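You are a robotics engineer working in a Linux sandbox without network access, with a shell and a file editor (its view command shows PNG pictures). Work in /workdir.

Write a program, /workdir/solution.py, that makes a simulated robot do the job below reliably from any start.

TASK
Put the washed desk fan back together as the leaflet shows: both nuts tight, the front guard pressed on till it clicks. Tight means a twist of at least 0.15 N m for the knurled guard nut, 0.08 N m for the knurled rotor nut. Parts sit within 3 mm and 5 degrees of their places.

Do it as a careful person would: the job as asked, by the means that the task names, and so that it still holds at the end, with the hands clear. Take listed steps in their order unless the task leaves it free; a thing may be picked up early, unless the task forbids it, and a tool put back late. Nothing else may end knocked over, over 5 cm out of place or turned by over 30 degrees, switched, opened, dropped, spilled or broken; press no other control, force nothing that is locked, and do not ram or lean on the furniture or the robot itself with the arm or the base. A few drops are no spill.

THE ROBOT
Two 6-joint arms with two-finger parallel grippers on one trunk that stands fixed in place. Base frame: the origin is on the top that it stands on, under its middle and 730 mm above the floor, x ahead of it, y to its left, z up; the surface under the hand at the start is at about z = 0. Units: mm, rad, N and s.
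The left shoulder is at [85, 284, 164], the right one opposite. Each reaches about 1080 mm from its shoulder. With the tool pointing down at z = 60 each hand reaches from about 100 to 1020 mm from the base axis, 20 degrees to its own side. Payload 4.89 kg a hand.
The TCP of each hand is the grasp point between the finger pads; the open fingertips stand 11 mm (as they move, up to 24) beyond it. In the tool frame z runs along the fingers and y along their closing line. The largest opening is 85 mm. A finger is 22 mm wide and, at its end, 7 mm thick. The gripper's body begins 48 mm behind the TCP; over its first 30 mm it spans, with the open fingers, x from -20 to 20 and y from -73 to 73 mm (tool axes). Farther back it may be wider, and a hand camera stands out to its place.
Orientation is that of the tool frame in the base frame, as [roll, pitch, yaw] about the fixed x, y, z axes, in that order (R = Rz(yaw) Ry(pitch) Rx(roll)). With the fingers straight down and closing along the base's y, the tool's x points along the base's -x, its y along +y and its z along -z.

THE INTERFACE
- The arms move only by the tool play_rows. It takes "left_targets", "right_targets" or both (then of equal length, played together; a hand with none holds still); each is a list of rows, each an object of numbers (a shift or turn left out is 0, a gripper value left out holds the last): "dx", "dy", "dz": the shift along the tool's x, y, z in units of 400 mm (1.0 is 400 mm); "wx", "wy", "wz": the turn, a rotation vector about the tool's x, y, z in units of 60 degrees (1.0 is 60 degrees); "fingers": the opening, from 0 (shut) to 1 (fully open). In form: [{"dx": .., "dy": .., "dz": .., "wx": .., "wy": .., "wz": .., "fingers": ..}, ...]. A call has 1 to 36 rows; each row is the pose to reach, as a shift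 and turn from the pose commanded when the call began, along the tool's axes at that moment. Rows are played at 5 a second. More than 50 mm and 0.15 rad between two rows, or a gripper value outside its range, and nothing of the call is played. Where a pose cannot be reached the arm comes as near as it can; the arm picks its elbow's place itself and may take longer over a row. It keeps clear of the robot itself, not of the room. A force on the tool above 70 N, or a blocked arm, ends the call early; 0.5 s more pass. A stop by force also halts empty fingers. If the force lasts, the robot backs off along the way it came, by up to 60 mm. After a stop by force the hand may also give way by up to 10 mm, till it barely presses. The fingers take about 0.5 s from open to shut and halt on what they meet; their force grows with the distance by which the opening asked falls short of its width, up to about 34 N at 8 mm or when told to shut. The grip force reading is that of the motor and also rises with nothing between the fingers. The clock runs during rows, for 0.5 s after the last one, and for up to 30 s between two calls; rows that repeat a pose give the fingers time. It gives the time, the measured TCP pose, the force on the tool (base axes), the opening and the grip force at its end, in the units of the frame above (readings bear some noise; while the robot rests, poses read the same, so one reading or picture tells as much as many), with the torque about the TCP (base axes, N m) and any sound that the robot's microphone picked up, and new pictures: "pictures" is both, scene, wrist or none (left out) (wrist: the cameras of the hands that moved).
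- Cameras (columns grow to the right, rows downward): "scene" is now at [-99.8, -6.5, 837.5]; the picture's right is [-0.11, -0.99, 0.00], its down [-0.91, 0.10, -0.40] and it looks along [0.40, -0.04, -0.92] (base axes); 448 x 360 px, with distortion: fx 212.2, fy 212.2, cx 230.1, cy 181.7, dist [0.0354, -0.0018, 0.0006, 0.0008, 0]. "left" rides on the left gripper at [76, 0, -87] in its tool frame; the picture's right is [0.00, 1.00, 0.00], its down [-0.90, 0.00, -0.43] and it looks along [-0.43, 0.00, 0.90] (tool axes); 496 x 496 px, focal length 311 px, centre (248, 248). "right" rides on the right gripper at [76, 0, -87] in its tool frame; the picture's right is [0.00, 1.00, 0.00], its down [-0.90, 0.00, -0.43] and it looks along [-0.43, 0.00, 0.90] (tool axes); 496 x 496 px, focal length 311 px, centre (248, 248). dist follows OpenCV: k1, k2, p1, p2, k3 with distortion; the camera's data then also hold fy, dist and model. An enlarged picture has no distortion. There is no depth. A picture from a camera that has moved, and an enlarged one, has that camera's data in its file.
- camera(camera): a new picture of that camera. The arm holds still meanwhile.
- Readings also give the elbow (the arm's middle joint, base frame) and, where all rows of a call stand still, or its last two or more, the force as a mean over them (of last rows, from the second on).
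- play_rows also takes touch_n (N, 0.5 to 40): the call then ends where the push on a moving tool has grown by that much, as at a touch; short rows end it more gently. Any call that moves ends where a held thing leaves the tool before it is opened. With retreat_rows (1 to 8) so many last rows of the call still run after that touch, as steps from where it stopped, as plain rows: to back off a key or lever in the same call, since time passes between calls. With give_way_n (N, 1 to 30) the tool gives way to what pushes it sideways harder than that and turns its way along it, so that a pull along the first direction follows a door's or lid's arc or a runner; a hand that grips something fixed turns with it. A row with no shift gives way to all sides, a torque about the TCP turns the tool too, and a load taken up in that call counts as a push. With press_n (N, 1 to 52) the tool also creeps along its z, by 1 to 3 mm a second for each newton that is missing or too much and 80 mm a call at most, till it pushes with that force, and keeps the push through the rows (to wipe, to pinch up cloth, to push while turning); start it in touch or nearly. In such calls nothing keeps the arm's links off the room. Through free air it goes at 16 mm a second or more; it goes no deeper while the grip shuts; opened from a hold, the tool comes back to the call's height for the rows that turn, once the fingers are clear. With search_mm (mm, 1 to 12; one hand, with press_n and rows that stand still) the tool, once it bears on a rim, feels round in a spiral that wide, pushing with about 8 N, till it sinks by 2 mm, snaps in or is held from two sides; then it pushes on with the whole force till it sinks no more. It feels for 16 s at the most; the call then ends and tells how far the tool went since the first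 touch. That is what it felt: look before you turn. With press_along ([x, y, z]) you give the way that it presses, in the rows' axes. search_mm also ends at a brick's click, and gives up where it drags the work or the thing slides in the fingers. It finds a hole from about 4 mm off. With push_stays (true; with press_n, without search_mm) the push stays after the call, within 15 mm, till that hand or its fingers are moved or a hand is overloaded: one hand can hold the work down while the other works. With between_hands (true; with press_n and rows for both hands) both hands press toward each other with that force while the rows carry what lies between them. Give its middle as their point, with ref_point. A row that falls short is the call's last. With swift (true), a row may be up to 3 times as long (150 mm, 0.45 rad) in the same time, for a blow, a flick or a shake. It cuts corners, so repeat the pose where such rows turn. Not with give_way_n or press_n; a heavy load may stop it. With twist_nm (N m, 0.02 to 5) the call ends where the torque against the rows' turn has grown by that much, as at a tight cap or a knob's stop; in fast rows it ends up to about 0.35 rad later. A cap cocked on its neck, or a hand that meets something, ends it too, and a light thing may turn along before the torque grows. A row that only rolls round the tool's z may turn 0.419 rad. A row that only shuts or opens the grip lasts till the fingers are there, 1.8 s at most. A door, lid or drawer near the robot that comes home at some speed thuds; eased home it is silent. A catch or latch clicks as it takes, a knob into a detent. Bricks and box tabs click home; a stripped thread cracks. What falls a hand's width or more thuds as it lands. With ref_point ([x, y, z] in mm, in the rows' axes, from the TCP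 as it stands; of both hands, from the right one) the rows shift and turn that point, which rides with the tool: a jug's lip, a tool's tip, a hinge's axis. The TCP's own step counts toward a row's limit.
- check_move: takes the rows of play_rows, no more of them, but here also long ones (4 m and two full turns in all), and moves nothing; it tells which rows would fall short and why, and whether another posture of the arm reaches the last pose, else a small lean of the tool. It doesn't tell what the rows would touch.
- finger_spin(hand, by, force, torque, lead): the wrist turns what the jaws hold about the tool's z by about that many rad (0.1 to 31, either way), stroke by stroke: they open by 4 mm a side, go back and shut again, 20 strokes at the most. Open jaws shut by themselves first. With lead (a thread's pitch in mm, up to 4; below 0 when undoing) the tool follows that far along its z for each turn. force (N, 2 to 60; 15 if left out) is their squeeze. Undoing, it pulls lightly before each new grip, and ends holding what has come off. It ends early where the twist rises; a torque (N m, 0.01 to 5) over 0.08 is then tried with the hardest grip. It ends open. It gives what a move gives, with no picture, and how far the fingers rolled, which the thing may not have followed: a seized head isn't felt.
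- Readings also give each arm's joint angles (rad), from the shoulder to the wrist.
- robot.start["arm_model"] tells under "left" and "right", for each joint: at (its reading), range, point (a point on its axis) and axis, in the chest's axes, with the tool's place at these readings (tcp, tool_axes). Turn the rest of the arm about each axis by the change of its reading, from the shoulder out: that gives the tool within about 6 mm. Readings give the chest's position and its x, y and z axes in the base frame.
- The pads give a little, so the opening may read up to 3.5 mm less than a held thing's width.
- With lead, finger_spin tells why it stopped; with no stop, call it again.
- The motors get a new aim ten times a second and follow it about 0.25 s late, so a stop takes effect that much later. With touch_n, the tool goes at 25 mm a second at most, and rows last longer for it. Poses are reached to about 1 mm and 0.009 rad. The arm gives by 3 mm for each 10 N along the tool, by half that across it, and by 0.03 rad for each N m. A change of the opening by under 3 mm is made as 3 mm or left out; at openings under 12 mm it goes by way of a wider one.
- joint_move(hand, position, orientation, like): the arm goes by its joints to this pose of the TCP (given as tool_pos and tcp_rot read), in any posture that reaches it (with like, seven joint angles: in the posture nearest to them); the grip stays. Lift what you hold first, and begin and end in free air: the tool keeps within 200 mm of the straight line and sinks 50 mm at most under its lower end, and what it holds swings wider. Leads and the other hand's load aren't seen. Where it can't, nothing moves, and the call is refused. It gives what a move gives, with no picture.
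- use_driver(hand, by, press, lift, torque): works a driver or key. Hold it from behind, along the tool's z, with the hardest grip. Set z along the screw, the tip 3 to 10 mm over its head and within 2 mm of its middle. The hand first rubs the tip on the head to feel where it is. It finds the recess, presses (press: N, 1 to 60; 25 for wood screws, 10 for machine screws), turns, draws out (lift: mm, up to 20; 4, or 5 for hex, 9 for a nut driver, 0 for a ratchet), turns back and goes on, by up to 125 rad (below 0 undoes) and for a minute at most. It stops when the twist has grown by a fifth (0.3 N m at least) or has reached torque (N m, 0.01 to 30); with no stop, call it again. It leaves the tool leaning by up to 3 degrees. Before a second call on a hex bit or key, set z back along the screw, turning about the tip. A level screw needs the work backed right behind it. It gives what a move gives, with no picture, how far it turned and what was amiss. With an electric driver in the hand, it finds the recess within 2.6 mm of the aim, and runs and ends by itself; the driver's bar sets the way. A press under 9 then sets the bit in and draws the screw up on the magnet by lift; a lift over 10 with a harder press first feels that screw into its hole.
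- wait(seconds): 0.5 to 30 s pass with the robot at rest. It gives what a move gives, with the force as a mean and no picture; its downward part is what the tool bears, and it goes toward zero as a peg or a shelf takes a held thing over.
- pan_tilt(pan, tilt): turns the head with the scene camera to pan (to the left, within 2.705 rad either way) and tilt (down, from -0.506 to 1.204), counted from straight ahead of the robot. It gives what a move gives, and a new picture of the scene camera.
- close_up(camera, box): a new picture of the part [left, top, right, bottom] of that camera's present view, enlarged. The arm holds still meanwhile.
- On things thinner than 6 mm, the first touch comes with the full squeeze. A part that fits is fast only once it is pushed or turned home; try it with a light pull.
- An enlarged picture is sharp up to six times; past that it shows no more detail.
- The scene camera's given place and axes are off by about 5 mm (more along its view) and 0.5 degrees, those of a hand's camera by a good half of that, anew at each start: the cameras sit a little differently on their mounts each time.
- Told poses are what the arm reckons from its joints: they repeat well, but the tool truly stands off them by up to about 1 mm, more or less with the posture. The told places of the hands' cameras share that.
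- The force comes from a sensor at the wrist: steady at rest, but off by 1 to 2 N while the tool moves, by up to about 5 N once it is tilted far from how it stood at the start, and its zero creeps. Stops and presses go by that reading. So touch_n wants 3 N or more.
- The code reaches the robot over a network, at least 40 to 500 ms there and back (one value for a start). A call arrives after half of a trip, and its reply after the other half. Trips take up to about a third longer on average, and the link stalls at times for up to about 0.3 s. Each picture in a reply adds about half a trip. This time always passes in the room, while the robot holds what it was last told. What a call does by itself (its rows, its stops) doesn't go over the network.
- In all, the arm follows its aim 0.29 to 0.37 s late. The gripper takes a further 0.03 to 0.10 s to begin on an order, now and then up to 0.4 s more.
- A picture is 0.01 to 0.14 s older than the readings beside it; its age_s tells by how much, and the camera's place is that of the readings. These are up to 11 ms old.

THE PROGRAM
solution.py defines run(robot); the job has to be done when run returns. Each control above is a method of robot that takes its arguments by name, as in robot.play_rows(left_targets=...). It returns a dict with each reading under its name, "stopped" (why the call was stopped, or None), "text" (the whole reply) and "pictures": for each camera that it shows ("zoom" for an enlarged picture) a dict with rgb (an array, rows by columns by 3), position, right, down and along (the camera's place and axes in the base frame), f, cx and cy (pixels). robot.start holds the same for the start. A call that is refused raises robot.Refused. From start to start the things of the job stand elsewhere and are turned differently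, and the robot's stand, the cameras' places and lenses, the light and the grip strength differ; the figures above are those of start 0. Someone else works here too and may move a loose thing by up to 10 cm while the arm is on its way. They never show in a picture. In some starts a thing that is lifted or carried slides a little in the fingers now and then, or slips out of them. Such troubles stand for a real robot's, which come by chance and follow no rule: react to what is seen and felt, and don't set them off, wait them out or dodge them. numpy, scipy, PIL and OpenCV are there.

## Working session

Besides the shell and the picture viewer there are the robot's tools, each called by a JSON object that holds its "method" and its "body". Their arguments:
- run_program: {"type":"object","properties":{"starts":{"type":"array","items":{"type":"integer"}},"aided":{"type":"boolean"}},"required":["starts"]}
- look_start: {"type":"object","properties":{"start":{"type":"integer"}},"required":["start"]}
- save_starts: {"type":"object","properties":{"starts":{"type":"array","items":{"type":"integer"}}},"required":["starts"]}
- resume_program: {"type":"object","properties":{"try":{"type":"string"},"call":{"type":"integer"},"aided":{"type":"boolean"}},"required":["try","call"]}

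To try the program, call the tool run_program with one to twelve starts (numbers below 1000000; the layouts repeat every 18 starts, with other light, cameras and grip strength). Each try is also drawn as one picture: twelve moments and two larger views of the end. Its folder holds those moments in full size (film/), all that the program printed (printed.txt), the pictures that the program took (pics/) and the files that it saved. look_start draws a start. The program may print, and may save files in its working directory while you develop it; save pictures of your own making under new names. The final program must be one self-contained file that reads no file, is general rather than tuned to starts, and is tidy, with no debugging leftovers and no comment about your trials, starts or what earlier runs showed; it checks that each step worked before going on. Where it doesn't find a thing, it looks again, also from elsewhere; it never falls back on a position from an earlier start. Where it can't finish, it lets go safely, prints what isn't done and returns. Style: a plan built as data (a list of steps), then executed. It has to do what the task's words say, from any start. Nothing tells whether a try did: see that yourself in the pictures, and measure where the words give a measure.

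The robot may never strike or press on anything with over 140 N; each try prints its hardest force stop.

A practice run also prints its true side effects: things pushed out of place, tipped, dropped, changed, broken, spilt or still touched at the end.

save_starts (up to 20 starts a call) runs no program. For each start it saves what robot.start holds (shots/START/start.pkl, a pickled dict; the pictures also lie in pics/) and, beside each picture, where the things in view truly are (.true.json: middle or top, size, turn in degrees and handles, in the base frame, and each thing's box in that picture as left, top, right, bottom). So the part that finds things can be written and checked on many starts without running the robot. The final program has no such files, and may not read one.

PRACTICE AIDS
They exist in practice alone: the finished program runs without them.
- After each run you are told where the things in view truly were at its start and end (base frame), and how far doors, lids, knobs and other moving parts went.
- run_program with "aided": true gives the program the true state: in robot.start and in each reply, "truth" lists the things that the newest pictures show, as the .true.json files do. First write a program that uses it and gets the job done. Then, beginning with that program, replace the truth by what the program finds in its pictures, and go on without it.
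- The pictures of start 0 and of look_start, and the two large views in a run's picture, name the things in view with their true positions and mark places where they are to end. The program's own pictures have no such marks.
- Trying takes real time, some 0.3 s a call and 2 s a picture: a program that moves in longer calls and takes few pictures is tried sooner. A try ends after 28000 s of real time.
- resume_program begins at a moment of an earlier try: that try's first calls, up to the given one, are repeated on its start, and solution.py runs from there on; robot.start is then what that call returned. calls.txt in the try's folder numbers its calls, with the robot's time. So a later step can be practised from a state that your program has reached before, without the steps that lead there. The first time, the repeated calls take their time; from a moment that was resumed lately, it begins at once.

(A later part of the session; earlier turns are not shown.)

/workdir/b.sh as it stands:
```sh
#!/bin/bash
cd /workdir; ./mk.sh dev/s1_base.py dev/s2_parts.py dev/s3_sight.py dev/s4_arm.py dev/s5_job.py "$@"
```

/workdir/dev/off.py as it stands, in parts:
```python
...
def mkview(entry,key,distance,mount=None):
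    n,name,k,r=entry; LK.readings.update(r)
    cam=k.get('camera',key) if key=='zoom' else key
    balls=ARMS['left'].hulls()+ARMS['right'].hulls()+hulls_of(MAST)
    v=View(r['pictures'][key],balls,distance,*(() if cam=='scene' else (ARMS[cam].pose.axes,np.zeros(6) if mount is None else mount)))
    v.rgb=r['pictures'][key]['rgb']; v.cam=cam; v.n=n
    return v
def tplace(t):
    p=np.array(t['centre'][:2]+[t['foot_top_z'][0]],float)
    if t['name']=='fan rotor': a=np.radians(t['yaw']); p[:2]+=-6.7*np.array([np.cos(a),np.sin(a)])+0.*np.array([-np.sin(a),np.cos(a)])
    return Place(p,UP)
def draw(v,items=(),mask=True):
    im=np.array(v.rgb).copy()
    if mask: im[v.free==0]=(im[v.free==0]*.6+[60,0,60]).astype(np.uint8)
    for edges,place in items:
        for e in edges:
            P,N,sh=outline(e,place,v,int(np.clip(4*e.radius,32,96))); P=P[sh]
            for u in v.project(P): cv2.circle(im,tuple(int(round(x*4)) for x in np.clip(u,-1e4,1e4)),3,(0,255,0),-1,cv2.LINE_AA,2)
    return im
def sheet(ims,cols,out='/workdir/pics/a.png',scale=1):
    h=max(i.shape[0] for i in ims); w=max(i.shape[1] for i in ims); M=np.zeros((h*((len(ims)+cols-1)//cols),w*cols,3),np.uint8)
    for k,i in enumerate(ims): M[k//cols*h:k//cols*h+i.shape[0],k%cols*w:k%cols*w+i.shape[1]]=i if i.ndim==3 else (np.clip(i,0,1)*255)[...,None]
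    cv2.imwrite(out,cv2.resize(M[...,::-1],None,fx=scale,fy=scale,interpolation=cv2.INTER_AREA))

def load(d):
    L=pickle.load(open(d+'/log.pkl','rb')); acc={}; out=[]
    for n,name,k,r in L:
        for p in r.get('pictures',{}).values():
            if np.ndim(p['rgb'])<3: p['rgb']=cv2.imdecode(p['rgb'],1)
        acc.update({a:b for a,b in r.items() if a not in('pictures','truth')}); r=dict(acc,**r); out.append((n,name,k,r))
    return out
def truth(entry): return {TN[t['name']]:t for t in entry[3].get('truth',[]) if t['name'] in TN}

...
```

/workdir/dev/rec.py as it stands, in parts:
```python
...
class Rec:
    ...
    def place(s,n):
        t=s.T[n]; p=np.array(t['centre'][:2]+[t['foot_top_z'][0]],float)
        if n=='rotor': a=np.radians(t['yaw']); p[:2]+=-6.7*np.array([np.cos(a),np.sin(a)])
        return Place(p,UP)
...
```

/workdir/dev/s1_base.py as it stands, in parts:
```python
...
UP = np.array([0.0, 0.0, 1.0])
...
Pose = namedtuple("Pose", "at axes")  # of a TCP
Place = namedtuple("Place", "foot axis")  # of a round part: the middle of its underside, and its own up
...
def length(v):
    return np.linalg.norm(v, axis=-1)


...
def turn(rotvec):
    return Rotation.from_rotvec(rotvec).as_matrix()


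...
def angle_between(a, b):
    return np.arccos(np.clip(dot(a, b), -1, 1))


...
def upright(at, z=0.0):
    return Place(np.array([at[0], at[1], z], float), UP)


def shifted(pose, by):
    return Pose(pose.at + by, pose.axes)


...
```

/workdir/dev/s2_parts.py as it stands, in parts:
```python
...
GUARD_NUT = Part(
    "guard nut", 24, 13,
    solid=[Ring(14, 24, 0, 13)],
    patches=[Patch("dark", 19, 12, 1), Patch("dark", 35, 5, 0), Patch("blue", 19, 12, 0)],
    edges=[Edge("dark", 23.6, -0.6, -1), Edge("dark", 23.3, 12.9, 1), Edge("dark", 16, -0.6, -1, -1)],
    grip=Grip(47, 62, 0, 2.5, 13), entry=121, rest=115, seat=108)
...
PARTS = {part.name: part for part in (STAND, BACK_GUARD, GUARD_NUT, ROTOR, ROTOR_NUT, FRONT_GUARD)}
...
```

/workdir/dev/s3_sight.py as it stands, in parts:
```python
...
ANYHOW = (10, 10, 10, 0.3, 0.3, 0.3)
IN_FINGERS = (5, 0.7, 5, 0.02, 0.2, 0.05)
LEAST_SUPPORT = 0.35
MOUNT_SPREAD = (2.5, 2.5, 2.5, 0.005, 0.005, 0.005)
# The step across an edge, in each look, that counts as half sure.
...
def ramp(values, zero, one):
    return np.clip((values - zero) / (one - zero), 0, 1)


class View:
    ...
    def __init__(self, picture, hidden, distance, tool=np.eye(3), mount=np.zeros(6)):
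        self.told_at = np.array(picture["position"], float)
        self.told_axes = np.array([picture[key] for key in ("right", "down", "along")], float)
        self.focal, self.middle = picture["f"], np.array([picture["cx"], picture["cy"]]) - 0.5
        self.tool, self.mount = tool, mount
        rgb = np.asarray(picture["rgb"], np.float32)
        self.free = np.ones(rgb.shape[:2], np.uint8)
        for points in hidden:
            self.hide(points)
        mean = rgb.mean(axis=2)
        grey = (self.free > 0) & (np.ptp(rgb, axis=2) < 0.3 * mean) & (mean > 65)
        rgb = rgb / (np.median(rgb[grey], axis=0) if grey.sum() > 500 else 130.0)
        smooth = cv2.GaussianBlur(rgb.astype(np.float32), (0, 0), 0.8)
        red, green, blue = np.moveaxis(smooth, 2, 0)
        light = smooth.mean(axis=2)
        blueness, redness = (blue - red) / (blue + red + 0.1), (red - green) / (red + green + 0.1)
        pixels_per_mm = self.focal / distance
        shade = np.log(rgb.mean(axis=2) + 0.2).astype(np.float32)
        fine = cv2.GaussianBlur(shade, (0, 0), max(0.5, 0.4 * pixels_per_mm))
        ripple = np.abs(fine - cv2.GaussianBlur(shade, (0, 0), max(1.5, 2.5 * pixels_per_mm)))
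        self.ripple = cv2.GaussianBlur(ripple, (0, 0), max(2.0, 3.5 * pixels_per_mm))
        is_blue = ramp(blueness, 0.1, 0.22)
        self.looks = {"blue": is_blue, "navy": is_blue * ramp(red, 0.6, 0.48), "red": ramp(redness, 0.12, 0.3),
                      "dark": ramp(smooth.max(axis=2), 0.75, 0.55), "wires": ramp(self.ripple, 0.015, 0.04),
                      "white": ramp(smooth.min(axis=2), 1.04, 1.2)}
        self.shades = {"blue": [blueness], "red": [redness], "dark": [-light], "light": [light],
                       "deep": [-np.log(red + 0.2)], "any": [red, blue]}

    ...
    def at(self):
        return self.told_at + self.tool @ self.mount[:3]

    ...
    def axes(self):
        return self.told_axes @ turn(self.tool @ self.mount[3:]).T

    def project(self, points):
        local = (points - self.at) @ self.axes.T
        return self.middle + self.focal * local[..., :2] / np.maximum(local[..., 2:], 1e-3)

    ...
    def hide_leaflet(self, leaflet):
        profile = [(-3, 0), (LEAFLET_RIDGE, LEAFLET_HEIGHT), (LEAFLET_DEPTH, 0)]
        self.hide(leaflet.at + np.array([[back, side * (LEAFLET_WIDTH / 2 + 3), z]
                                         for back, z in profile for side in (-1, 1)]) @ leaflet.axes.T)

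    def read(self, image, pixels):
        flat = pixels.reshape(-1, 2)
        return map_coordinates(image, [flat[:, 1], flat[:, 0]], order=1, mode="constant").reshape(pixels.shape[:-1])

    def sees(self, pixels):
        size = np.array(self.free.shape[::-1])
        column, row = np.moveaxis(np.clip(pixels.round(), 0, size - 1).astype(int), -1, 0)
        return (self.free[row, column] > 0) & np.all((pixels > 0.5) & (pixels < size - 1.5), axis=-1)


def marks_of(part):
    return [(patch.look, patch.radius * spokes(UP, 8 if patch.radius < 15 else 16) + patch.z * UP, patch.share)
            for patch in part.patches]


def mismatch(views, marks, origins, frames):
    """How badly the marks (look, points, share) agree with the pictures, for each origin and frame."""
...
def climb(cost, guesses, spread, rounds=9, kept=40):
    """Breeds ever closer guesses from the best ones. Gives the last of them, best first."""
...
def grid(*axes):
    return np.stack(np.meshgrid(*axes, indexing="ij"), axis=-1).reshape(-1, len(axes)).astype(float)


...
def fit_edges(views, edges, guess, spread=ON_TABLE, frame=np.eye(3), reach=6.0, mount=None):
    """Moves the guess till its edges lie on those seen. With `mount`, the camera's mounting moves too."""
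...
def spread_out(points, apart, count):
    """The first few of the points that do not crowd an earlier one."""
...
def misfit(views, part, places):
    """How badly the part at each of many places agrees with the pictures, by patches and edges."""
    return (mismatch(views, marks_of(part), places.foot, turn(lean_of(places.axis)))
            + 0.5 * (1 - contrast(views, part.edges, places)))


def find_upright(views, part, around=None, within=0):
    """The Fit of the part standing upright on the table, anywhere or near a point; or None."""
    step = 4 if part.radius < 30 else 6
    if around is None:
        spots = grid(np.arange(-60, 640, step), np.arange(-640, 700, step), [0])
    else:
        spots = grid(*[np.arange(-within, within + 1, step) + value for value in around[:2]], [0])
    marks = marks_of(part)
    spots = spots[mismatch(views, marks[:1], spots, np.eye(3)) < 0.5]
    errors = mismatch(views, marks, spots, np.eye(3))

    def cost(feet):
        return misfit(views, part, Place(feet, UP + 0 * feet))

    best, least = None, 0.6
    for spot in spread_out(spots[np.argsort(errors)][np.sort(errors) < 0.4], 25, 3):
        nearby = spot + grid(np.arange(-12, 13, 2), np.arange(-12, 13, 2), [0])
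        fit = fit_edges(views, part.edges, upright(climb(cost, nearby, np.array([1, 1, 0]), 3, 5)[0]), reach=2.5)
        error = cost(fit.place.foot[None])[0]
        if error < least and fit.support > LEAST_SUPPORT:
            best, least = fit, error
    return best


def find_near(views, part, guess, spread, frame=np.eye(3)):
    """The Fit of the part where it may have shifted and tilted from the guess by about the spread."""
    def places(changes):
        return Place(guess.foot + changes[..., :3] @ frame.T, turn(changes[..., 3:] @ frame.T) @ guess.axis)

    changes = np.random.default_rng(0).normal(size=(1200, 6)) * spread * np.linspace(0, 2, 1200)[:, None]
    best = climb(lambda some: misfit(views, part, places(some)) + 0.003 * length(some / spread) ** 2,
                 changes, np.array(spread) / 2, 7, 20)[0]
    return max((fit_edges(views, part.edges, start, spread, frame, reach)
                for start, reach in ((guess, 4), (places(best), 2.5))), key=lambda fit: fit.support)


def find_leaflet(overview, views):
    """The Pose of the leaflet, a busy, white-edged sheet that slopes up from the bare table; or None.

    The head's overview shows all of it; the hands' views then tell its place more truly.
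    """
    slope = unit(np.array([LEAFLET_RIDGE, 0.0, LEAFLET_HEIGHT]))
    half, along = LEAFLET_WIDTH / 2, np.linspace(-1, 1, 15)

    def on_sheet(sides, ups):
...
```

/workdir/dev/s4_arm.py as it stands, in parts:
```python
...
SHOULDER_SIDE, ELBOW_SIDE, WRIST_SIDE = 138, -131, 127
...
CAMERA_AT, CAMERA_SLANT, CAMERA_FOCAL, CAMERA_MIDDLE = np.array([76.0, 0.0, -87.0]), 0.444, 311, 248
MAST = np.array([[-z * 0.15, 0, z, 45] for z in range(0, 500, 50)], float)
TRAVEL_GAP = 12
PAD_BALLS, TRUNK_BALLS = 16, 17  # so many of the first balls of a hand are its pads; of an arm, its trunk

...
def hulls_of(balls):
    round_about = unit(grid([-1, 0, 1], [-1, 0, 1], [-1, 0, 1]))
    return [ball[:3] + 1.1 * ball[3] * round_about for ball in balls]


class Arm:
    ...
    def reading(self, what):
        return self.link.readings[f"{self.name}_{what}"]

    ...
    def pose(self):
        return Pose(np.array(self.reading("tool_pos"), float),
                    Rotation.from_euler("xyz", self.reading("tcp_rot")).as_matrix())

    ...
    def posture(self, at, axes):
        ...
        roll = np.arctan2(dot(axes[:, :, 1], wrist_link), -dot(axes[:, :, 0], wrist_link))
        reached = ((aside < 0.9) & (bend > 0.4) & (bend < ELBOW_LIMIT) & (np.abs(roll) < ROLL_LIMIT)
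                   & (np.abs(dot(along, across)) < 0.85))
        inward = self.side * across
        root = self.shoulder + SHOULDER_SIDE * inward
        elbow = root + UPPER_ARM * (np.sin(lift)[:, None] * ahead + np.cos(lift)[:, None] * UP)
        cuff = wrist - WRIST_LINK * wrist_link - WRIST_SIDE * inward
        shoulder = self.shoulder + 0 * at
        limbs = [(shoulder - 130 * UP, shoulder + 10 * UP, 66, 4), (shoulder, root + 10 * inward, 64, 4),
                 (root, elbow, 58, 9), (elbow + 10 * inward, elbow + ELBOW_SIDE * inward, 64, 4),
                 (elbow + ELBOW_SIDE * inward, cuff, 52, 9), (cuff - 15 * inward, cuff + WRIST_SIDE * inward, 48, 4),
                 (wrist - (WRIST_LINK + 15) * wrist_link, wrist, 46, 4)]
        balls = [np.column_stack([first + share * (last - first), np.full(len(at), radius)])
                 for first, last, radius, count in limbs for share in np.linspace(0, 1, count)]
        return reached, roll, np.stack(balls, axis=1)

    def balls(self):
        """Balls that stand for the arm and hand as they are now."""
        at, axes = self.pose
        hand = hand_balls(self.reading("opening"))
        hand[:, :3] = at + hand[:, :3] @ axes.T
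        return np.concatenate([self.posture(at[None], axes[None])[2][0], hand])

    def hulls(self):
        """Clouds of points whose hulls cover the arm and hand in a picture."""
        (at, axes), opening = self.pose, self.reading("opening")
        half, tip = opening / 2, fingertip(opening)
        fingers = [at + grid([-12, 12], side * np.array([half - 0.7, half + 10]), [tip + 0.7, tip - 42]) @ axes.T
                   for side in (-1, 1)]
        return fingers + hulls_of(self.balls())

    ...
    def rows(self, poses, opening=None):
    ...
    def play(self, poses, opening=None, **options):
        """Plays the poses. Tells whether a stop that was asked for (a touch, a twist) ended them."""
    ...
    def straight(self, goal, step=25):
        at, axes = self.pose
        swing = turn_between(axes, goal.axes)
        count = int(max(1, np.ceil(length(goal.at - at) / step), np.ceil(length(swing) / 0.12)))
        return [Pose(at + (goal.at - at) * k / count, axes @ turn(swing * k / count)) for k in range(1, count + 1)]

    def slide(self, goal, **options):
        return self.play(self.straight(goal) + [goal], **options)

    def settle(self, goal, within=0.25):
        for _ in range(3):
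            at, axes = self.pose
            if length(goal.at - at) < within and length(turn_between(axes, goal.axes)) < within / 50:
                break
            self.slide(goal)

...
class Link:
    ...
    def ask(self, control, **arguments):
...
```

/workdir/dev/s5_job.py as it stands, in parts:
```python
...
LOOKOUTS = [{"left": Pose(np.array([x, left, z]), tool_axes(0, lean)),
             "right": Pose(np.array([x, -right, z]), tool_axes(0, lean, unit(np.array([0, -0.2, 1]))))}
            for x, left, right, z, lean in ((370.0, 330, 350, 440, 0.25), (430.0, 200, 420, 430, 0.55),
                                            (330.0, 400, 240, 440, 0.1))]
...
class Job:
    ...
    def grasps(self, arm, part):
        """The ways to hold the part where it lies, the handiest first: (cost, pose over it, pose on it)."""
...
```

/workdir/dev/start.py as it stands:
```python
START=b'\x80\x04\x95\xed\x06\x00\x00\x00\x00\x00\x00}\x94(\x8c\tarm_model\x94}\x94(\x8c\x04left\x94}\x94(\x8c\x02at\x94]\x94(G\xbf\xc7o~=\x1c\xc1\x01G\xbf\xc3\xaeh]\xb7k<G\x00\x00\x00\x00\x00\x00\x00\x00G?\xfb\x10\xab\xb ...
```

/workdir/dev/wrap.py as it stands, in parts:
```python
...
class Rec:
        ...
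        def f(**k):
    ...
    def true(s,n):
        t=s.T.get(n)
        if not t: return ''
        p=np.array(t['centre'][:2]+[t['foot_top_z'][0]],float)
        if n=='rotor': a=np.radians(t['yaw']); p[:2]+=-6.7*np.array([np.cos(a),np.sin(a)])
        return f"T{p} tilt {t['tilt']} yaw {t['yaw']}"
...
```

```bash
cd /workdir && cat > dev/t33.py <<'E'
exec(open('/workdir/dev/off.py').read())
job=Job(_r)
for a in job.arms:
    p=LOOKOUTS[0][a.name]; job.link.readings[a.name+'_tool_pos']=p.at; job.link.readings[a.name+'_tcp_rot']=Rotation.from_matrix(p.axes).as_euler('xyz')
for arm in job.arms:
  print(arm.name,'   '+' '.join(f'{x:3d}' for x in range(0,330,25)))
  for y in range(575,150,-25):
    s=f'{y:4d}   '
    for x in range(0,330,25):
        job.room.places={'guard nut':upright([x,y])}
        if np.hypot(x-85,y-420)<97: s+='  # '; continue
        g=job.grasps(arm,GUARD_NUT)
        s+=f'{np.degrees(angle_between(g[0][2].axes[:,2],-UP)):3.0f} ' if g else '  . '
    print(s)
E
python3 dev/t33.py; for s in 44 47 55; do grep -E '> take_hold|travel' runs/028_start$s/trace.txt | awk '/take_hold .* guard nut/{p=1} p' | head -3; done
```

```text
left      0  25  50  75 100 125 150 175 200 225 250 275 300 325
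 575    26  26  26  26  26  26  17  17  17   9   9   9   0   0 
 550    26  34  34  34  34  26  26  26  17  17   9   9   0   0 
 525    34  34  34  34  34  34  26  26  26  17  17   9   9   0 
 500    43  43   #   #   #   #  34  26  26  17  17   9   9   0 
 475    43   #   #   #   #   #   #  34  26  26  17   9   9   0 
 450     #   #   #   #   #   #   #   #  26  26  17  17   9   9 
 425     #   #   #   #   #   #   #   #  26  26  17  17   9   9 
 400     #   #   #   #   #   #   #   #  26  26  17  17   9   9 
 375     #   #   #   #   #   #   #  34  26  26  17  17   9   0 
 350    43   #   #   #   #   #   #  34  26  17  17   9   9   0 
 325    34  43  43   #   #  34  34  26  26  17  17   9   9   0 
 300    34  34  34  34  34  34  26  26  17  17   9   9   0   0 
 275    26  26  26  26  26  26  26  17  17  17   9   9   0   0 
 250    17  26  26  26  26  17  17  17   9   9   9   0   0   0 
 225    17  17  17  17  17  17  17   9   9   9   0   0   0   0 
 200     9   9   9   9   9   9   9   9   9   0   0   0   0   0 
 175     9   9   9   9   9   9   9   0   0   0   0   0   0   0 
right      0  25  50  75 100 125 150 175 200 225 250 275 300 325
 575     .   .   .   .   .   .  43  34  34  34  34  34  34  34 
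 550     .   .   .   .   .  43  34  34  26  26  26  26  26  26 
 525     .   .   .   .   .  34  34  26  26  26  17  17  17  26 
 500     .   .   #   #   #   #  26  26  26  17  17  17  17  17 
 475     .   #   #   #   #   #   #  17  17  17   9   9   9   9 
 450     #   #   #   #   #   #   #   #  17   9   9   9   9   9 
 425     #   #   #   #   #   #   #   #   9   9   0   0   0   0 
 400     #   #   #   #   #   #   #   #   9   0   0   0   0   0 
 375     #   #   #   #   #   #   #   9   0   0   0   0   0   0 
 350     .   #   #   #   #   #   #   9   0   0   0   0   0   0 
 325     .   .   .   #   #  26  17   9   0   0   0   0   0   0 
 300    17   .   .   .  43  26  17   9   0   0   0   0   0   0 
 275    17   .   .   .  43  34  17   9   0   0   0   0   0   0 
 250    17  43  43  43  34  26  17   9   0   0   0   0   0   0 
 225    17  26  34  34  26  26  17   0   0   0   0   0   0   0 
 200    17  17  17  17  17  17   9   0   0   0   0   0   0   0 
 175    17  26   9   9   9   0   0   0   0   0   0   0   0   0 
[110 t122]  > take_hold left guard nut
[113 t130]   < travel left [207.4 471.9  53.2] lean 34 yaw 30 
[121 t140]    < travel left [346.2 333.5  58.3] lean 39 yaw -45 
[109 t123]  > take_hold left guard nut
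[112 t130]   < travel left [203.6 442.   53.2] lean 34 yaw 15 
[115 t132]   < travel left [202.4 441.7  53.2] lean 34 yaw 15 
[141 t170]  > take_hold left guard nut
[145 t178]   < travel left [215.  506.7  55.8] lean 26 yaw 30 
[153 t188]    < travel left [346.9 397.9  61.9] lean 27 yaw -15 
```

```bash
cd /workdir && cat > dev/e20.py <<'E'

def run(robot):
    REC[0]=rec=Rec(robot); rec.start=dict(pickle.loads(START),**robot.start); job=Job(rec); arm=job.arms[0]; link=job.link
    def st(tag,r=None):
        link.ask('camera',camera='left'); print(tag,arm.pose.at,arm.reading('force'),'nut',rec.true('rotor nut'),'stand',rec.true('stand'), '' if r is None else (r['stopped'],r['text'].split('\n')[-1][:200], [l for l in r['text'].split('\n') if 'search' in l or 'touch' in l]))
    home=arm.pose; st('home')
    for off,how in (([0,0],'press'),([.7,-.7],'press'),([1.2,0],'search'),([-3.5,0],'search'),([-1,3],'search'),([-1,-1.5],'press')):
        arm.settle(shifted(home,np.array([*off,0.])))
        arm.play(arm.straight(shifted(arm.pose,-11*UP),2),touch_n=4); st(f'touch {off}')
        t=rec.clock
        r=link.ask('play_rows',**arm.rows([arm.pose]*8),press_n=9,**({'search_mm':4} if how=='search' else {})); st(f'  {how} {rec.clock-t:.0f}s',r)
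        arm.slide(Pose(np.array([*arm.pose.at[:2],home.at[2]]),home.axes))
    st('end')
E
./b.sh dev/wrap.py dev/start.py dev/e20.py
```

```text
(no output)
```

{"method": "resume_program", "body": {"try": "028_start50", "call": 297, "aided": true}}

```text
start 50: the program ran to its end; ended at 681 s after 47 calls; force stops 0; side effects: df knob is still touched; picture: runs/029_start50/film.png
truly, at the start (base frame, mm): desk fan stand middle [290.0, 103.0, 83.0], turned -84.0 degrees; white back guard middle [233.0, 303.0, 20.0], turned -89.0 degrees; fan rotor middle [245.0, -348.0, 13.0], turned -3.0 degrees; knurled guard nut middle [245.0, 432.0, 7.0], turned 8.0 degrees; knurled rotor nut middle [329.0, 477.0, 10.0], turned -122.0 degrees; blue front guard middle [184.0, -108.0, 30.0], turned -72.0 degrees; domino middle [545.0, -30.0, 4.0], turned -122.0 degrees; domino middle [600.0, -15.0, 4.0], turned -82.0 degrees; domino middle [550.0, -100.0, 4.0], turned -69.0 degrees; domino middle [605.0, -85.0, 4.0], turned -104.0 degrees; domino middle [590.0, -145.0, 4.0], turned -20.0 degrees; domino middle [530.0, -165.0, 4.0], turned 10.0 degrees; domino middle [605.0, -210.0, 4.0], turned 5.0 degrees; nail brush middle [545.0, 605.0, 17.0], turned -10.0 degrees; pack of cards middle [580.0, -280.0, 10.0], turned -78.0 degrees; leaflet middle [504.0, 285.0, 133.0], turned -94.0 degrees
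truly, at the end (base frame, mm): desk fan stand middle [282.0, 109.0, 87.0], turned -81.0 degrees; white back guard middle [283.0, 106.0, 130.0], turned -147.0 degrees; fan rotor middle [290.0, 109.0, 145.0], turned 26.0 degrees; knurled guard nut middle [283.0, 108.0, 119.0], turned -61.0 degrees; knurled rotor nut middle [284.0, 105.0, 176.0], turned 165.0 degrees; blue front guard middle [184.0, -108.0, 30.0], turned -72.0 degrees; leaflet middle [504.0, 285.0, 133.0], turned -94.0 degrees; domino middle [545.0, -30.0, 4.0], turned -122.0 degrees; domino middle [550.0, -100.0, 4.0], turned -69.0 degrees; domino middle [600.0, -15.0, 4.0], turned -82.0 degrees; domino middle [530.0, -165.0, 4.0], turned 10.0 degrees; domino middle [605.0, -85.0, 4.0], turned -104.0 degrees; domino middle [590.0, -145.0, 4.0], turned -20.0 degrees; stand fan plug middle [649.0, -590.0, 190.0], turned -90.0 degrees; harmonica middle [490.0, -315.0, 11.0], turned -98.0 degrees
home [286.9 105.9 195.9] [-0.9, -0.1, 0.3] nut T[286. 106. 167.] tilt 1 yaw 164.0 stand T[286. 107.   0.] tilt 0 yaw -84.0 
touch [0, 0] [287.1 105.7 191.1] [-0.4, 0.3, 0.8] nut T[287. 106. 163.] tilt 0 yaw 164.0 stand T[286. 106.   0.] tilt 0 yaw -84.0 
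  press 3s [287.3 105.9 189.2] [-1.8, 1.5, 8.7] nut T[287. 106. 161.] tilt 0 yaw 164.0 stand T[286. 106.   0.] tilt 0 yaw -84.0 (None, 'head pan, tilt: [0.002, 1.15]', [])
touch [0.7, -0.7] [288.3 104.9 192.9] [-0.2, -0.4, 1.1] nut T[288. 105. 165.] tilt 0 yaw 164.0 stand T[286. 106.   0.] tilt 0 yaw -84.0 
  press 3s [287.7 105.1 192.1] [-2.2, 1.7, 7.8] nut T[287. 106. 163.] tilt 0 yaw 164.0 stand T[286. 106.   0.] tilt 0 yaw -84.0 (None, 'head pan, tilt: [0.002, 1.15]', [])
touch [1.2, 0] [288.5 105.8 192.6] [-1.5, -0.2, 1.5] nut T[288. 106. 164.] tilt 0 yaw 164.0 stand T[286. 106.   0.] tilt 0 yaw -84.0 
  search 18s [289.2 107.3 188.7] [-5.8, -1.8, 10.0] nut T[288. 108. 161.] tilt 0 yaw 165.0 stand T[288. 108.   0.] tilt 0 yaw -80.0 (None, 'head pan, tilt: [0.002, 1.15]', ['the left tool went since the first touch: [0.7, 1.5, -3.8]'])
touch [-3.5, 0] [284.1 106.  188.9] [0.8, -1.2, -8.7] nut T[284. 106. 161.] tilt 0 yaw 165.0 stand T[284. 106.   0.] tilt 0 yaw -80.0 
  search 18s [283.7 105.1 190.8] [-0.8, 0.2, -5.6] nut T[283. 106. 162.] tilt 2 yaw 166.0 stand T[281. 107.  -1.] tilt 2 yaw -76.0 (None, 'head pan, tilt: [0.002, 1.15]', ['the left tool went since the first touch: [-0.9, -1.1, 2.0]'])
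touch [-1, 3] [285.4 109.4 190.4] [0.2, -0.4, -8.6] nut T[285. 110. 162.] tilt 2 yaw 165.0 stand T[283. 111.  -1.] tilt 2 yaw -77.0 
  search 18s [288.3 109.4 192.7] [-4.5, 2.4, -0.7] nut T[288. 110. 163.] tilt 4 yaw 166.0 stand T[282. 112.  -2.] tilt 4 yaw -79.0 (None, 'head pan, tilt: [0.002, 1.15]', ['the left tool went since the first touch: [3.1, -0.2, 2.3]'])
touch [-1, -1.5] [285.9 104.8 191.9] [-0.5, -0.3, -8.6] nut T[285. 105. 163.] tilt 3 yaw 164.0 stand T[281. 108.  -2.] tilt 3 yaw -80.0 
  press 3s [284.9 104.5 191.7] [-1.8, 0.0, -2.1] nut T[284. 105. 163.] tilt 3 yaw 164.0 stand T[281. 108.  -1.] tilt 3 yaw -80.0 (None, 'head pan, tilt: [0.002, 1.15]', [])
end [285.5 104.9 193.4] [-0.3, 0.1, -10.4] nut T[284. 105. 164.] tilt 3 yaw 165.0 stand T[282. 109.   1.] tilt 3 yaw -81.0
```

```bash
cd /workdir && mkdir -p bak && cp dev/s[1-5]*.py bak/ && python3 - <<'E'
import re
def sub(f,a,b,n=1):
    s=open(f).read(); assert s.count(a)>=1,(f,a); open(f,'w').write(s.replace(a,b,n))
S='dev/s3_sight.py'
sub(S,'''        is_blue = ramp(blueness, 0.1, 0.22)
''','''        is_blue = ramp(blueness, 0.1, 0.22)
        around = (int(90 * pixels_per_mm),) * 2
        surroundings = (cv2.blur(light * self.free, around) + 1e-3) / (cv2.blur(1.0 * self.free, around) + 1e-3)
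''')
sub(S,'''"dark": ramp(smooth.max(axis=2), 0.75, 0.55), "wires": ramp(self.ripple, 0.015, 0.04),
                      "white": ramp(smooth.min(axis=2), 1.04, 1.2)}''','''"dark": ramp(smooth.max(axis=2) / surroundings, 0.8, 0.6), "wires": ramp(ripple, 0.015, 0.04),
                      "white": ramp(smooth.min(axis=2), 1.04, 1.2)}''')
sub(S,'self.ripple = cv2','ripple = cv2')
s=open(S).read()
a=s.index('def find_upright'); b=s.index('def find_leaflet')
s=s[:a]+'''def find_upright(views, part, around=None, within=0):
    """The likeliest Fits of the part standing upright on the table, anywhere or near a point."""
    step = 4 if part.radius < 30 else 6
    if around is None:
        spots = grid(np.arange(-60, 640, step), np.arange(-640, 700, step), [0])
    else:
        spots = grid(*[np.arange(-within, within + 1, step) + value for value in around[:2]], [0])
    marks = marks_of(part)
    spots = spots[mismatch(views, marks[:1], spots, np.eye(3)) < 0.5]
    errors = mismatch(views, marks, spots, np.eye(3))

    def cost(feet):
        return misfit(views, part, Place(feet, UP + 0 * feet))

    fits = []
    for spot in spread_out(spots[np.argsort(errors)][np.sort(errors) < 0.4], 25, 4):
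        nearby = spot + grid(np.arange(-12, 13, 2), np.arange(-12, 13, 2), [0])
        fits.append(fit_edges(views, part.edges, upright(climb(cost, nearby, np.array([1, 1, 0]), 3, 5)[0]), reach=2.5))
    return sorted((fit for fit in fits if fit.support > LEAST_SUPPORT and doubt(views, part, fit) < 0.5),
                  key=lambda fit: doubt(views, part, fit))


def find_near(views, part, guess, spread, frame=np.eye(3)):
    """The Fit of the part where it may have shifted and tilted from the guess by about the spread."""
    pivot = part.patches[0].z

    def places(changes):
        axes = turn(changes[..., 3:] @ frame.T) @ guess.axis
        return Place(guess.foot + changes[..., :3] @ frame.T + pivot * (guess.axis - axes), axes)

    changes = np.random.default_rng(0).normal(size=(1200, 6)) * spread * np.linspace(0, 2, 1200)[:, None]
    best = climb(lambda some: misfit(views, part, places(some)) + 0.003 * length(some / spread) ** 2,
                 changes, np.array(spread) / 2, 7, 20)[0]
    stayed, moved = (fit_edges(views, part.edges, start, spread, frame, reach)
                     for start, reach in ((guess, 4), (places(best), 2.5)))
    return moved if doubt(views, part, moved) < doubt(views, part, stayed) - 0.02 else stayed


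'''+s[b:]
s=s.replace('''def find_upright(''','''def doubt(views, part, fit):
    """A measure by which Fits of one part are compared: the lower, the better."""
    return misfit(views, part, Place(fit.place.foot[None], fit.place.axis[None]))[0] - 0.25 * fit.support


def find_upright(''',1)
s=s.replace('''IN_FINGERS = (5, 0.7, 5, 0.02, 0.2, 0.05)
''','''IN_FINGERS = (5, 0.7, 5, 0.02, 0.2, 0.05)
HELD_FAST = (1, 0.7, 0.02, 0.001, 0.002, 0.001)
''')
open(S,'w').write(s)
E
cat > dev/t34.py <<'E'
exec(open('/workdir/dev/off.py').read())
from multiprocessing import Pool
def one(d):
    L=load(d); out=[]
    Z=[mkview(x,'zoom',900) for x in L if x[1]=='close_up' and x[2]['camera']=='scene'][:1]
    C=[x for x in L if x[1]=='camera' and (x[2].get('tag') or 'survey').startswith('survey')]
    lf=None
    for k in range(0,min(len(C),4),2):
        T={}
        for x in L[:C[k+1][0]]: T.update(truth(x))
        V=[mkview(x,c,500) for x in C[k:k+2] for c in x[3]['pictures']]
        lf=lf or find_leaflet(Z[0],V)
        for v in V: v.hide_leaflet(lf)
        s=d[5:]+f' {k}'
        for n in sys.argv[1].split(','):
            p=PARTS[n]
            if n not in T or T[n]['foot_top_z'][0]>5: continue
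            s+=f' | {n}: '+' '.join(f"{length(f.place.foot-tplace(T[n]).foot):.0f}/{doubt(V,p,f):.2f}/{f.support:.2f}" for f in find_upright(V,p))
        out.append(s)
    return '\n'.join(out)
with Pool(4) as P: print('\n'.join(P.map(one,sorted(sum((glob.glob(p) for p in sys.argv[2:]),[])))))
E
nproc; python3 dev/t34.py 'guard nut,rotor' 'runs/028*'
```

```text
2
028_start44 0 | guard nut: 3/0.04/0.82 85/0.24/0.58 402/0.31/0.53 874/0.42/0.38 | rotor: 7/0.04/0.73 20/0.18/0.48 376/0.33/0.49
028_start44 2 | guard nut: 3/0.03/0.82 88/0.23/0.62 | rotor: 8/0.04/0.72 20/0.17/0.49
028_start45 0 | guard nut: 1/0.08/0.70 747/0.41/0.50 122/0.42/0.48 538/0.50/0.49 | rotor: 2/0.06/0.70 2/0.06/0.70 218/0.31/0.61 214/0.40/0.43
028_start45 2 | guard nut: 1/0.09/0.71 122/0.41/0.50 748/0.41/0.52 | rotor: 2/0.07/0.67 2/0.07/0.67 12/0.21/0.51 216/0.34/0.58
028_start46 0 | guard nut: 5/0.20/0.44 108/0.34/0.55 598/0.37/0.40 | rotor: 1/0.05/0.68 1/0.05/0.68
028_start46 2 | guard nut: 461/0.29/0.47 101/0.33/0.64 597/0.40/0.49 | rotor: 1/0.05/0.68 1/0.05/0.68 238/0.36/0.42
028_start47 0 | guard nut: 3/0.15/0.71 385/0.28/0.59 957/0.35/0.40 96/0.38/0.52 | rotor: 1/0.09/0.66 12/0.28/0.44
028_start47 2 | guard nut: 3/0.14/0.73 960/0.30/0.46 95/0.38/0.54 826/0.39/0.53 | rotor: 2/0.08/0.69 15/0.26/0.50 223/0.36/0.35
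028_start48 0 | guard nut: 1/0.12/0.67 786/0.33/0.41 174/0.43/0.50 849/0.46/0.57 | rotor: 3/0.04/0.71 3/0.04/0.70
028_start48 2 | guard nut: 1/0.10/0.70 791/0.36/0.49 835/0.48/0.47 174/0.49/0.48 | rotor: 2/0.03/0.73 2/0.03/0.73
028_start49 0 | guard nut: 6/0.14/0.65 437/0.18/0.61 183/0.29/0.56 880/0.42/0.47 | rotor: 3/0.23/0.65 3/0.23/0.65 321/0.33/0.45 314/0.35/0.44
028_start49 2 | guard nut: 6/0.13/0.65 437/0.25/0.60 181/0.28/0.54 | rotor: 2/0.25/0.61 2/0.25/0.60 311/0.30/0.39 320/0.33/0.38
028_start50 0 | guard nut: 3/0.06/0.75 417/0.28/0.60 | rotor: 3/0.02/0.72 15/0.17/0.46 379/0.30/0.59
028_start50 2 | guard nut: 3/0.03/0.76 417/0.22/0.58 | rotor: 3/0.03/0.70 3/0.04/0.69 377/0.30/0.53 350/0.41/0.35
028_start51 0 | guard nut: 6/0.08/0.68 312/0.28/0.61 404/0.42/0.64 | rotor: 5/-0.02/0.81 15/0.18/0.37 16/0.18/0.42 300/0.33/0.50
028_start51 2 | guard nut: 5/0.07/0.71 312/0.34/0.63 108/0.36/0.44 | rotor: 5/-0.03/0.81 13/0.16/0.45 300/0.33/0.51 300/0.39/0.48
028_start52 0 | guard nut: 6/0.10/0.68 338/0.30/0.57 125/0.35/0.54 743/0.38/0.55 | rotor: 1/0.04/0.75 9/0.18/0.40 13/0.20/0.53 226/0.38/0.47
028_start52 2 | guard nut: 6/0.10/0.68 338/0.25/0.57 125/0.32/0.48 977/0.36/0.55 | rotor: 2/0.05/0.72 1/0.05/0.70 10/0.20/0.38 226/0.37/0.45
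028_start53 0 | guard nut: 7/0.11/0.68 361/0.20/0.59 163/0.37/0.42 750/0.39/0.53 | rotor: 5/-0.00/0.83 5/-0.00/0.83 5/-0.00/0.83 209/0.34/0.54
028_start53 2 | guard nut: 7/0.11/0.68 362/0.20/0.61 753/0.40/0.53 924/0.42/0.45 | rotor: 5/-0.02/0.83 212/0.31/0.54 211/0.38/0.45
028_start54 0 | guard nut: 6/0.06/0.72 224/0.28/0.57 132/0.32/0.59 887/0.42/0.56 | rotor: 2/0.07/0.73 11/0.16/0.52
028_start54 2 | guard nut: 6/0.06/0.72 225/0.27/0.57 135/0.33/0.54 666/0.39/0.45 | rotor: 2/0.08/0.67 2/0.08/0.67 359/0.35/0.45
028_start55 0 | guard nut: 1/0.03/0.77 457/0.25/0.58 1110/0.36/0.43 902/0.40/0.60 | rotor: 6/0.08/0.76 6/0.08/0.76 472/0.32/0.51
028_start55 2 | guard nut: 1/0.02/0.78 457/0.23/0.59 1111/0.34/0.43 155/0.47/0.58 | rotor: 6/0.06/0.76 6/0.06/0.76 471/0.32/0.48
```

```bash
cd /workdir && python3 - <<'E'
def sub(f,a,b,n=1):
    s=open(f).read(); assert s.count(a)>=1,(f,a); open(f,'w').write(s.replace(a,b,n))
S='dev/s4_arm.py'
sub(S,'''        limbs = [(shoulder - 130 * UP, shoulder + 10 * UP, 66, 4), (shoulder, root + 10 * inward, 64, 4),
                 (root, elbow, 58, 9), (elbow + 10 * inward, elbow + ELBOW_SIDE * inward, 64, 4),
''','''        limbs = [(shoulder * [1, 1, 0], shoulder, 76, 1), (shoulder - 130 * UP, shoulder + 10 * UP, 66, 4),
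                 (shoulder, root + 10 * inward, 64, 4), (root, elbow, 58, 9),
                 (elbow + 10 * inward, elbow + ELBOW_SIDE * inward, 64, 4),
''')
sub(S,'PAD_BALLS, TRUNK_BALLS = 16, 17','PAD_BALLS, TRUNK_BALLS = 16, 18')
E
cat > dev/t35.py <<'E'
exec(open('/workdir/dev/off.py').read())
ims=[]
for s in (46,49,53):
    L=load(f'runs/028_start{s}'); Z=[mkview(x,'zoom',900) for x in L if x[1]=='close_up' and x[2]['camera']=='scene'][:1]
    C=[x for x in L if x[1]=='camera' and (x[2].get('tag') or 'survey').startswith('survey')][2:4]
    V=[mkview(x,c,500) for x in C for c in x[3]['pictures']]; lf=find_leaflet(Z[0],V)
    for v in V: v.hide_leaflet(lf)
    F=find_upright(V,GUARD_NUT); print([(f.place.foot[:2].round(),round(doubt(V,GUARD_NUT,f),2)) for f in F])
    ims+=[draw(v,[(GUARD_NUT.edges,f.place) for f in F]) for v in V]
sheet(ims[::2]+ims[1::2],3)
E
python3 dev/t35.py
```

```text
[(array([ 0., 90.]), np.float64(0.28)), (array([523., 480.]), np.float64(0.3)), (array([590., 642.]), np.float64(0.4))]
[(array([306., 409.]), np.float64(0.13)), (array([-2., 90.]), np.float64(0.25)), (array([600., 647.]), np.float64(0.44)), (array([129., 413.]), np.float64(0.48))]
[(array([262., 343.]), np.float64(0.11)), (array([-3., 89.]), np.float64(0.2)), (array([ 540., -535.]), np.float64(0.42)), (array([550., 342.]), np.float64(0.5))]
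```

View /workdir/pics/a.png

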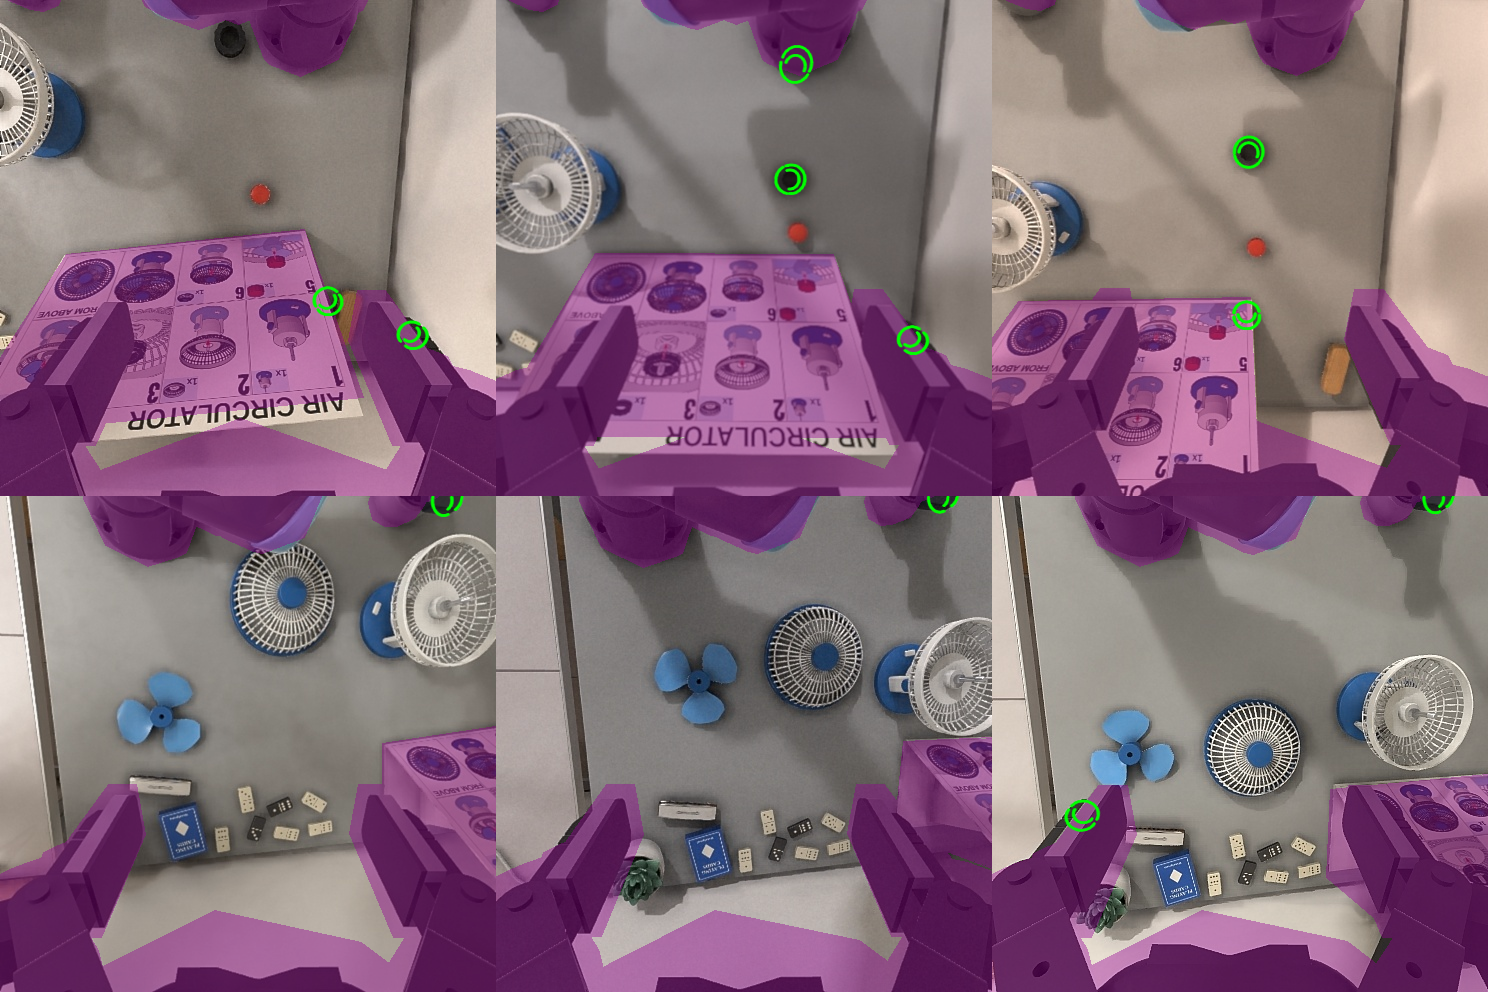

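```bash
cd /workdir && cat > dev/t36.py <<'E'
exec(open('/workdir/dev/off.py').read())
L=load(f'runs/028_start46')
C=[x for x in L if x[1]=='camera' and (x[2].get('tag') or 'survey').startswith('survey')][2:4]
V=[mkview(x,c,500) for x in C for c in x[3]['pictures']]
p=np.array([[97.,305,0]])
for m in marks_of(GUARD_NUT): print(m[0],m[2],mismatch(V,[m],p,np.eye(3)), [v.sees(v.project(p+m[1])).sum() for v in V])
f=fit_edges(V,GUARD_NUT.edges,upright(p[0]),reach=4); print(f,doubt(V,GUARD_NUT,f))
x=[x for x in L if x[1]=='pan_tilt'][0]; h=x[3]['pictures']['scene']['rgb']
x=[x for x in L if x[1]=='close_up'][0]
sheet([draw(V[0]),V[0].looks['dark'],cv2.resize(h[130:360,110:340],(496,496))],3)
E
python3 dev/t36.py
```

```text
dark 1 [0.02] [np.int64(16), np.int64(0)]
dark 0 [0.] [np.int64(12), np.int64(0)]
blue 0 [0.] [np.int64(16), np.int64(0)]
Fit(place=Place(foot=array([ 93.45, 306.92,   0.  ]), axis=array([-0., -0.,  1.])), support=np.float32(0.65194416)) 0.24173994055043985
```

View /workdir/pics/a.png

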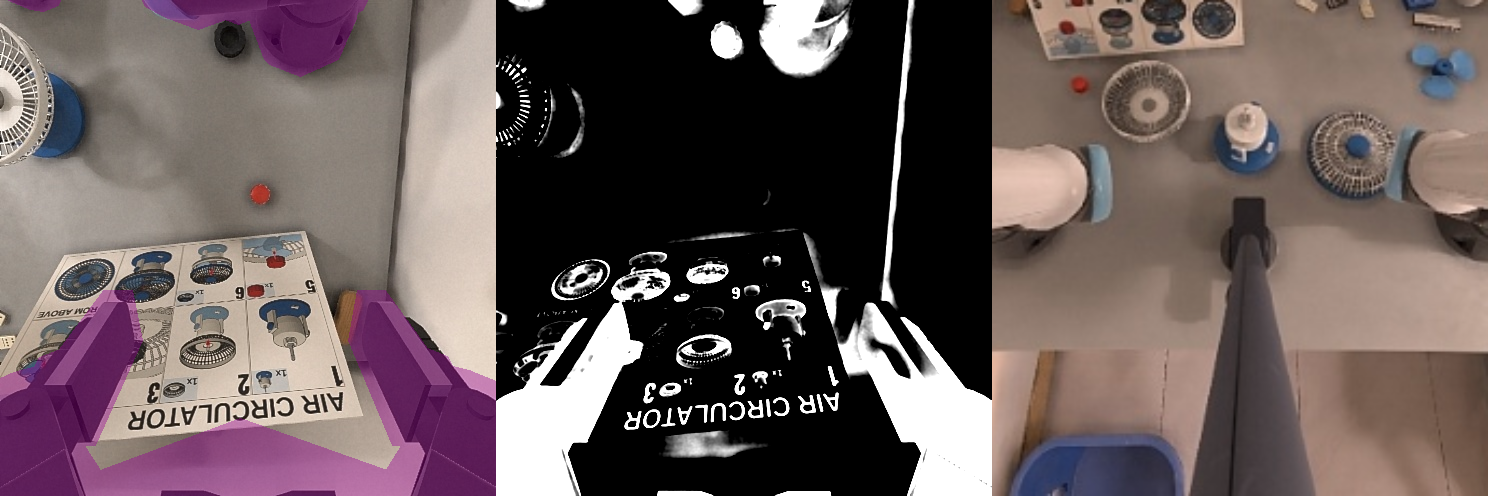

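```bash
cd /workdir && python3 - <<'E'
def sub(f,a,b,n=1):
    s=open(f).read(); assert s.count(a)>=1,(f,a); open(f,'w').write(s.replace(a,b,n))
S='dev/s4_arm.py'
sub(S,"MAST = np.array([[-z * 0.15, 0, z, 45] for z in range(0, 500, 50)], float)","MAST = np.array([[np.interp(z, [200, 500], [5, -70]), 0, z, 48] for z in range(0, 500, 40)])")
sub(S,"        return fingers + hulls_of(self.balls())","        return fingers + hulls_of(self.balls())")
E
cat > dev/t37.py <<'E'
exec(open('/workdir/dev/off.py').read())
L=load(f'runs/028_start46')
Z=[mkview(x,'zoom',900) for x in L if x[1]=='close_up' and x[2]['camera']=='scene'][:1]
C=[x for x in L if x[1]=='camera' and (x[2].get('tag') or 'survey').startswith('survey')][2:4]
views=V=[mkview(x,c,500) for x in C for c in x[3]['pictures']]; part=GUARD_NUT; lf=find_leaflet(Z[0],V)
for v in V: v.hide_leaflet(lf)
spots = grid(np.arange(-60, 640, 4), np.arange(-640, 700, 4), [0]); marks = marks_of(part)
spots = spots[mismatch(views, marks[:1], spots, np.eye(3)) < 0.5]; errors = mismatch(views, marks, spots, np.eye(3))
def cost(feet): return misfit(views, part, Place(feet, UP + 0 * feet))
for spot in spread_out(spots[np.argsort(errors)][np.sort(errors) < 0.4], 25, 6):
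    nearby = spot + grid(np.arange(-12, 13, 2), np.arange(-12, 13, 2), [0]); c=climb(cost, nearby, np.array([1, 1, 0]), 3, 5)[0]
    f=fit_edges(views, part.edges, upright(c), reach=2.5); print(spot,mismatch(views, marks, spot[None], np.eye(3)),c,cost(c[None]),f.place.foot,f.support)
im=draw(V[0],[(part.edges,upright([97,305]))])[10:80,195:265]
sheet([cv2.resize(im,None,fx=7,fy=7,interpolation=cv2.INTER_CUBIC),cv2.resize(V[0].rgb[10:80,195:265],None,fx=7,fy=7,interpolation=cv2.INTER_CUBIC),draw(V[1])],3)
E
python3 dev/t37.py
```

```text
[ 96. 304.   0.] [0.01] [100.63 307.91   0.  ] [0.31] [ 99.26 308.13  -0.  ] 0.31934652
[ 4. 88.  0.] [0.03] [ 1.06 91.49  0.  ] [0.27] [ 0.07 90.58  0.  ] 0.71064115
[588. 644.   0.] [0.09] [591.12 646.85   0.  ] [0.36] [589.93 641.79   0.  ] 0.49042466
[524. 480.   0.] [0.12] [522.71 480.4    0.  ] [0.42] [522.36 480.13   0.  ] 0.4706675
[ 108. -364.    0.] [0.16] [ 105.63 -363.86    0.  ] [0.48] [ 104.21 -363.12    0.  ] 0.48258838
[516. 580.   0.] [0.16] [515.75 581.8    0.  ] [0.49] [513.57 582.08   0.  ] 0.45267954
```

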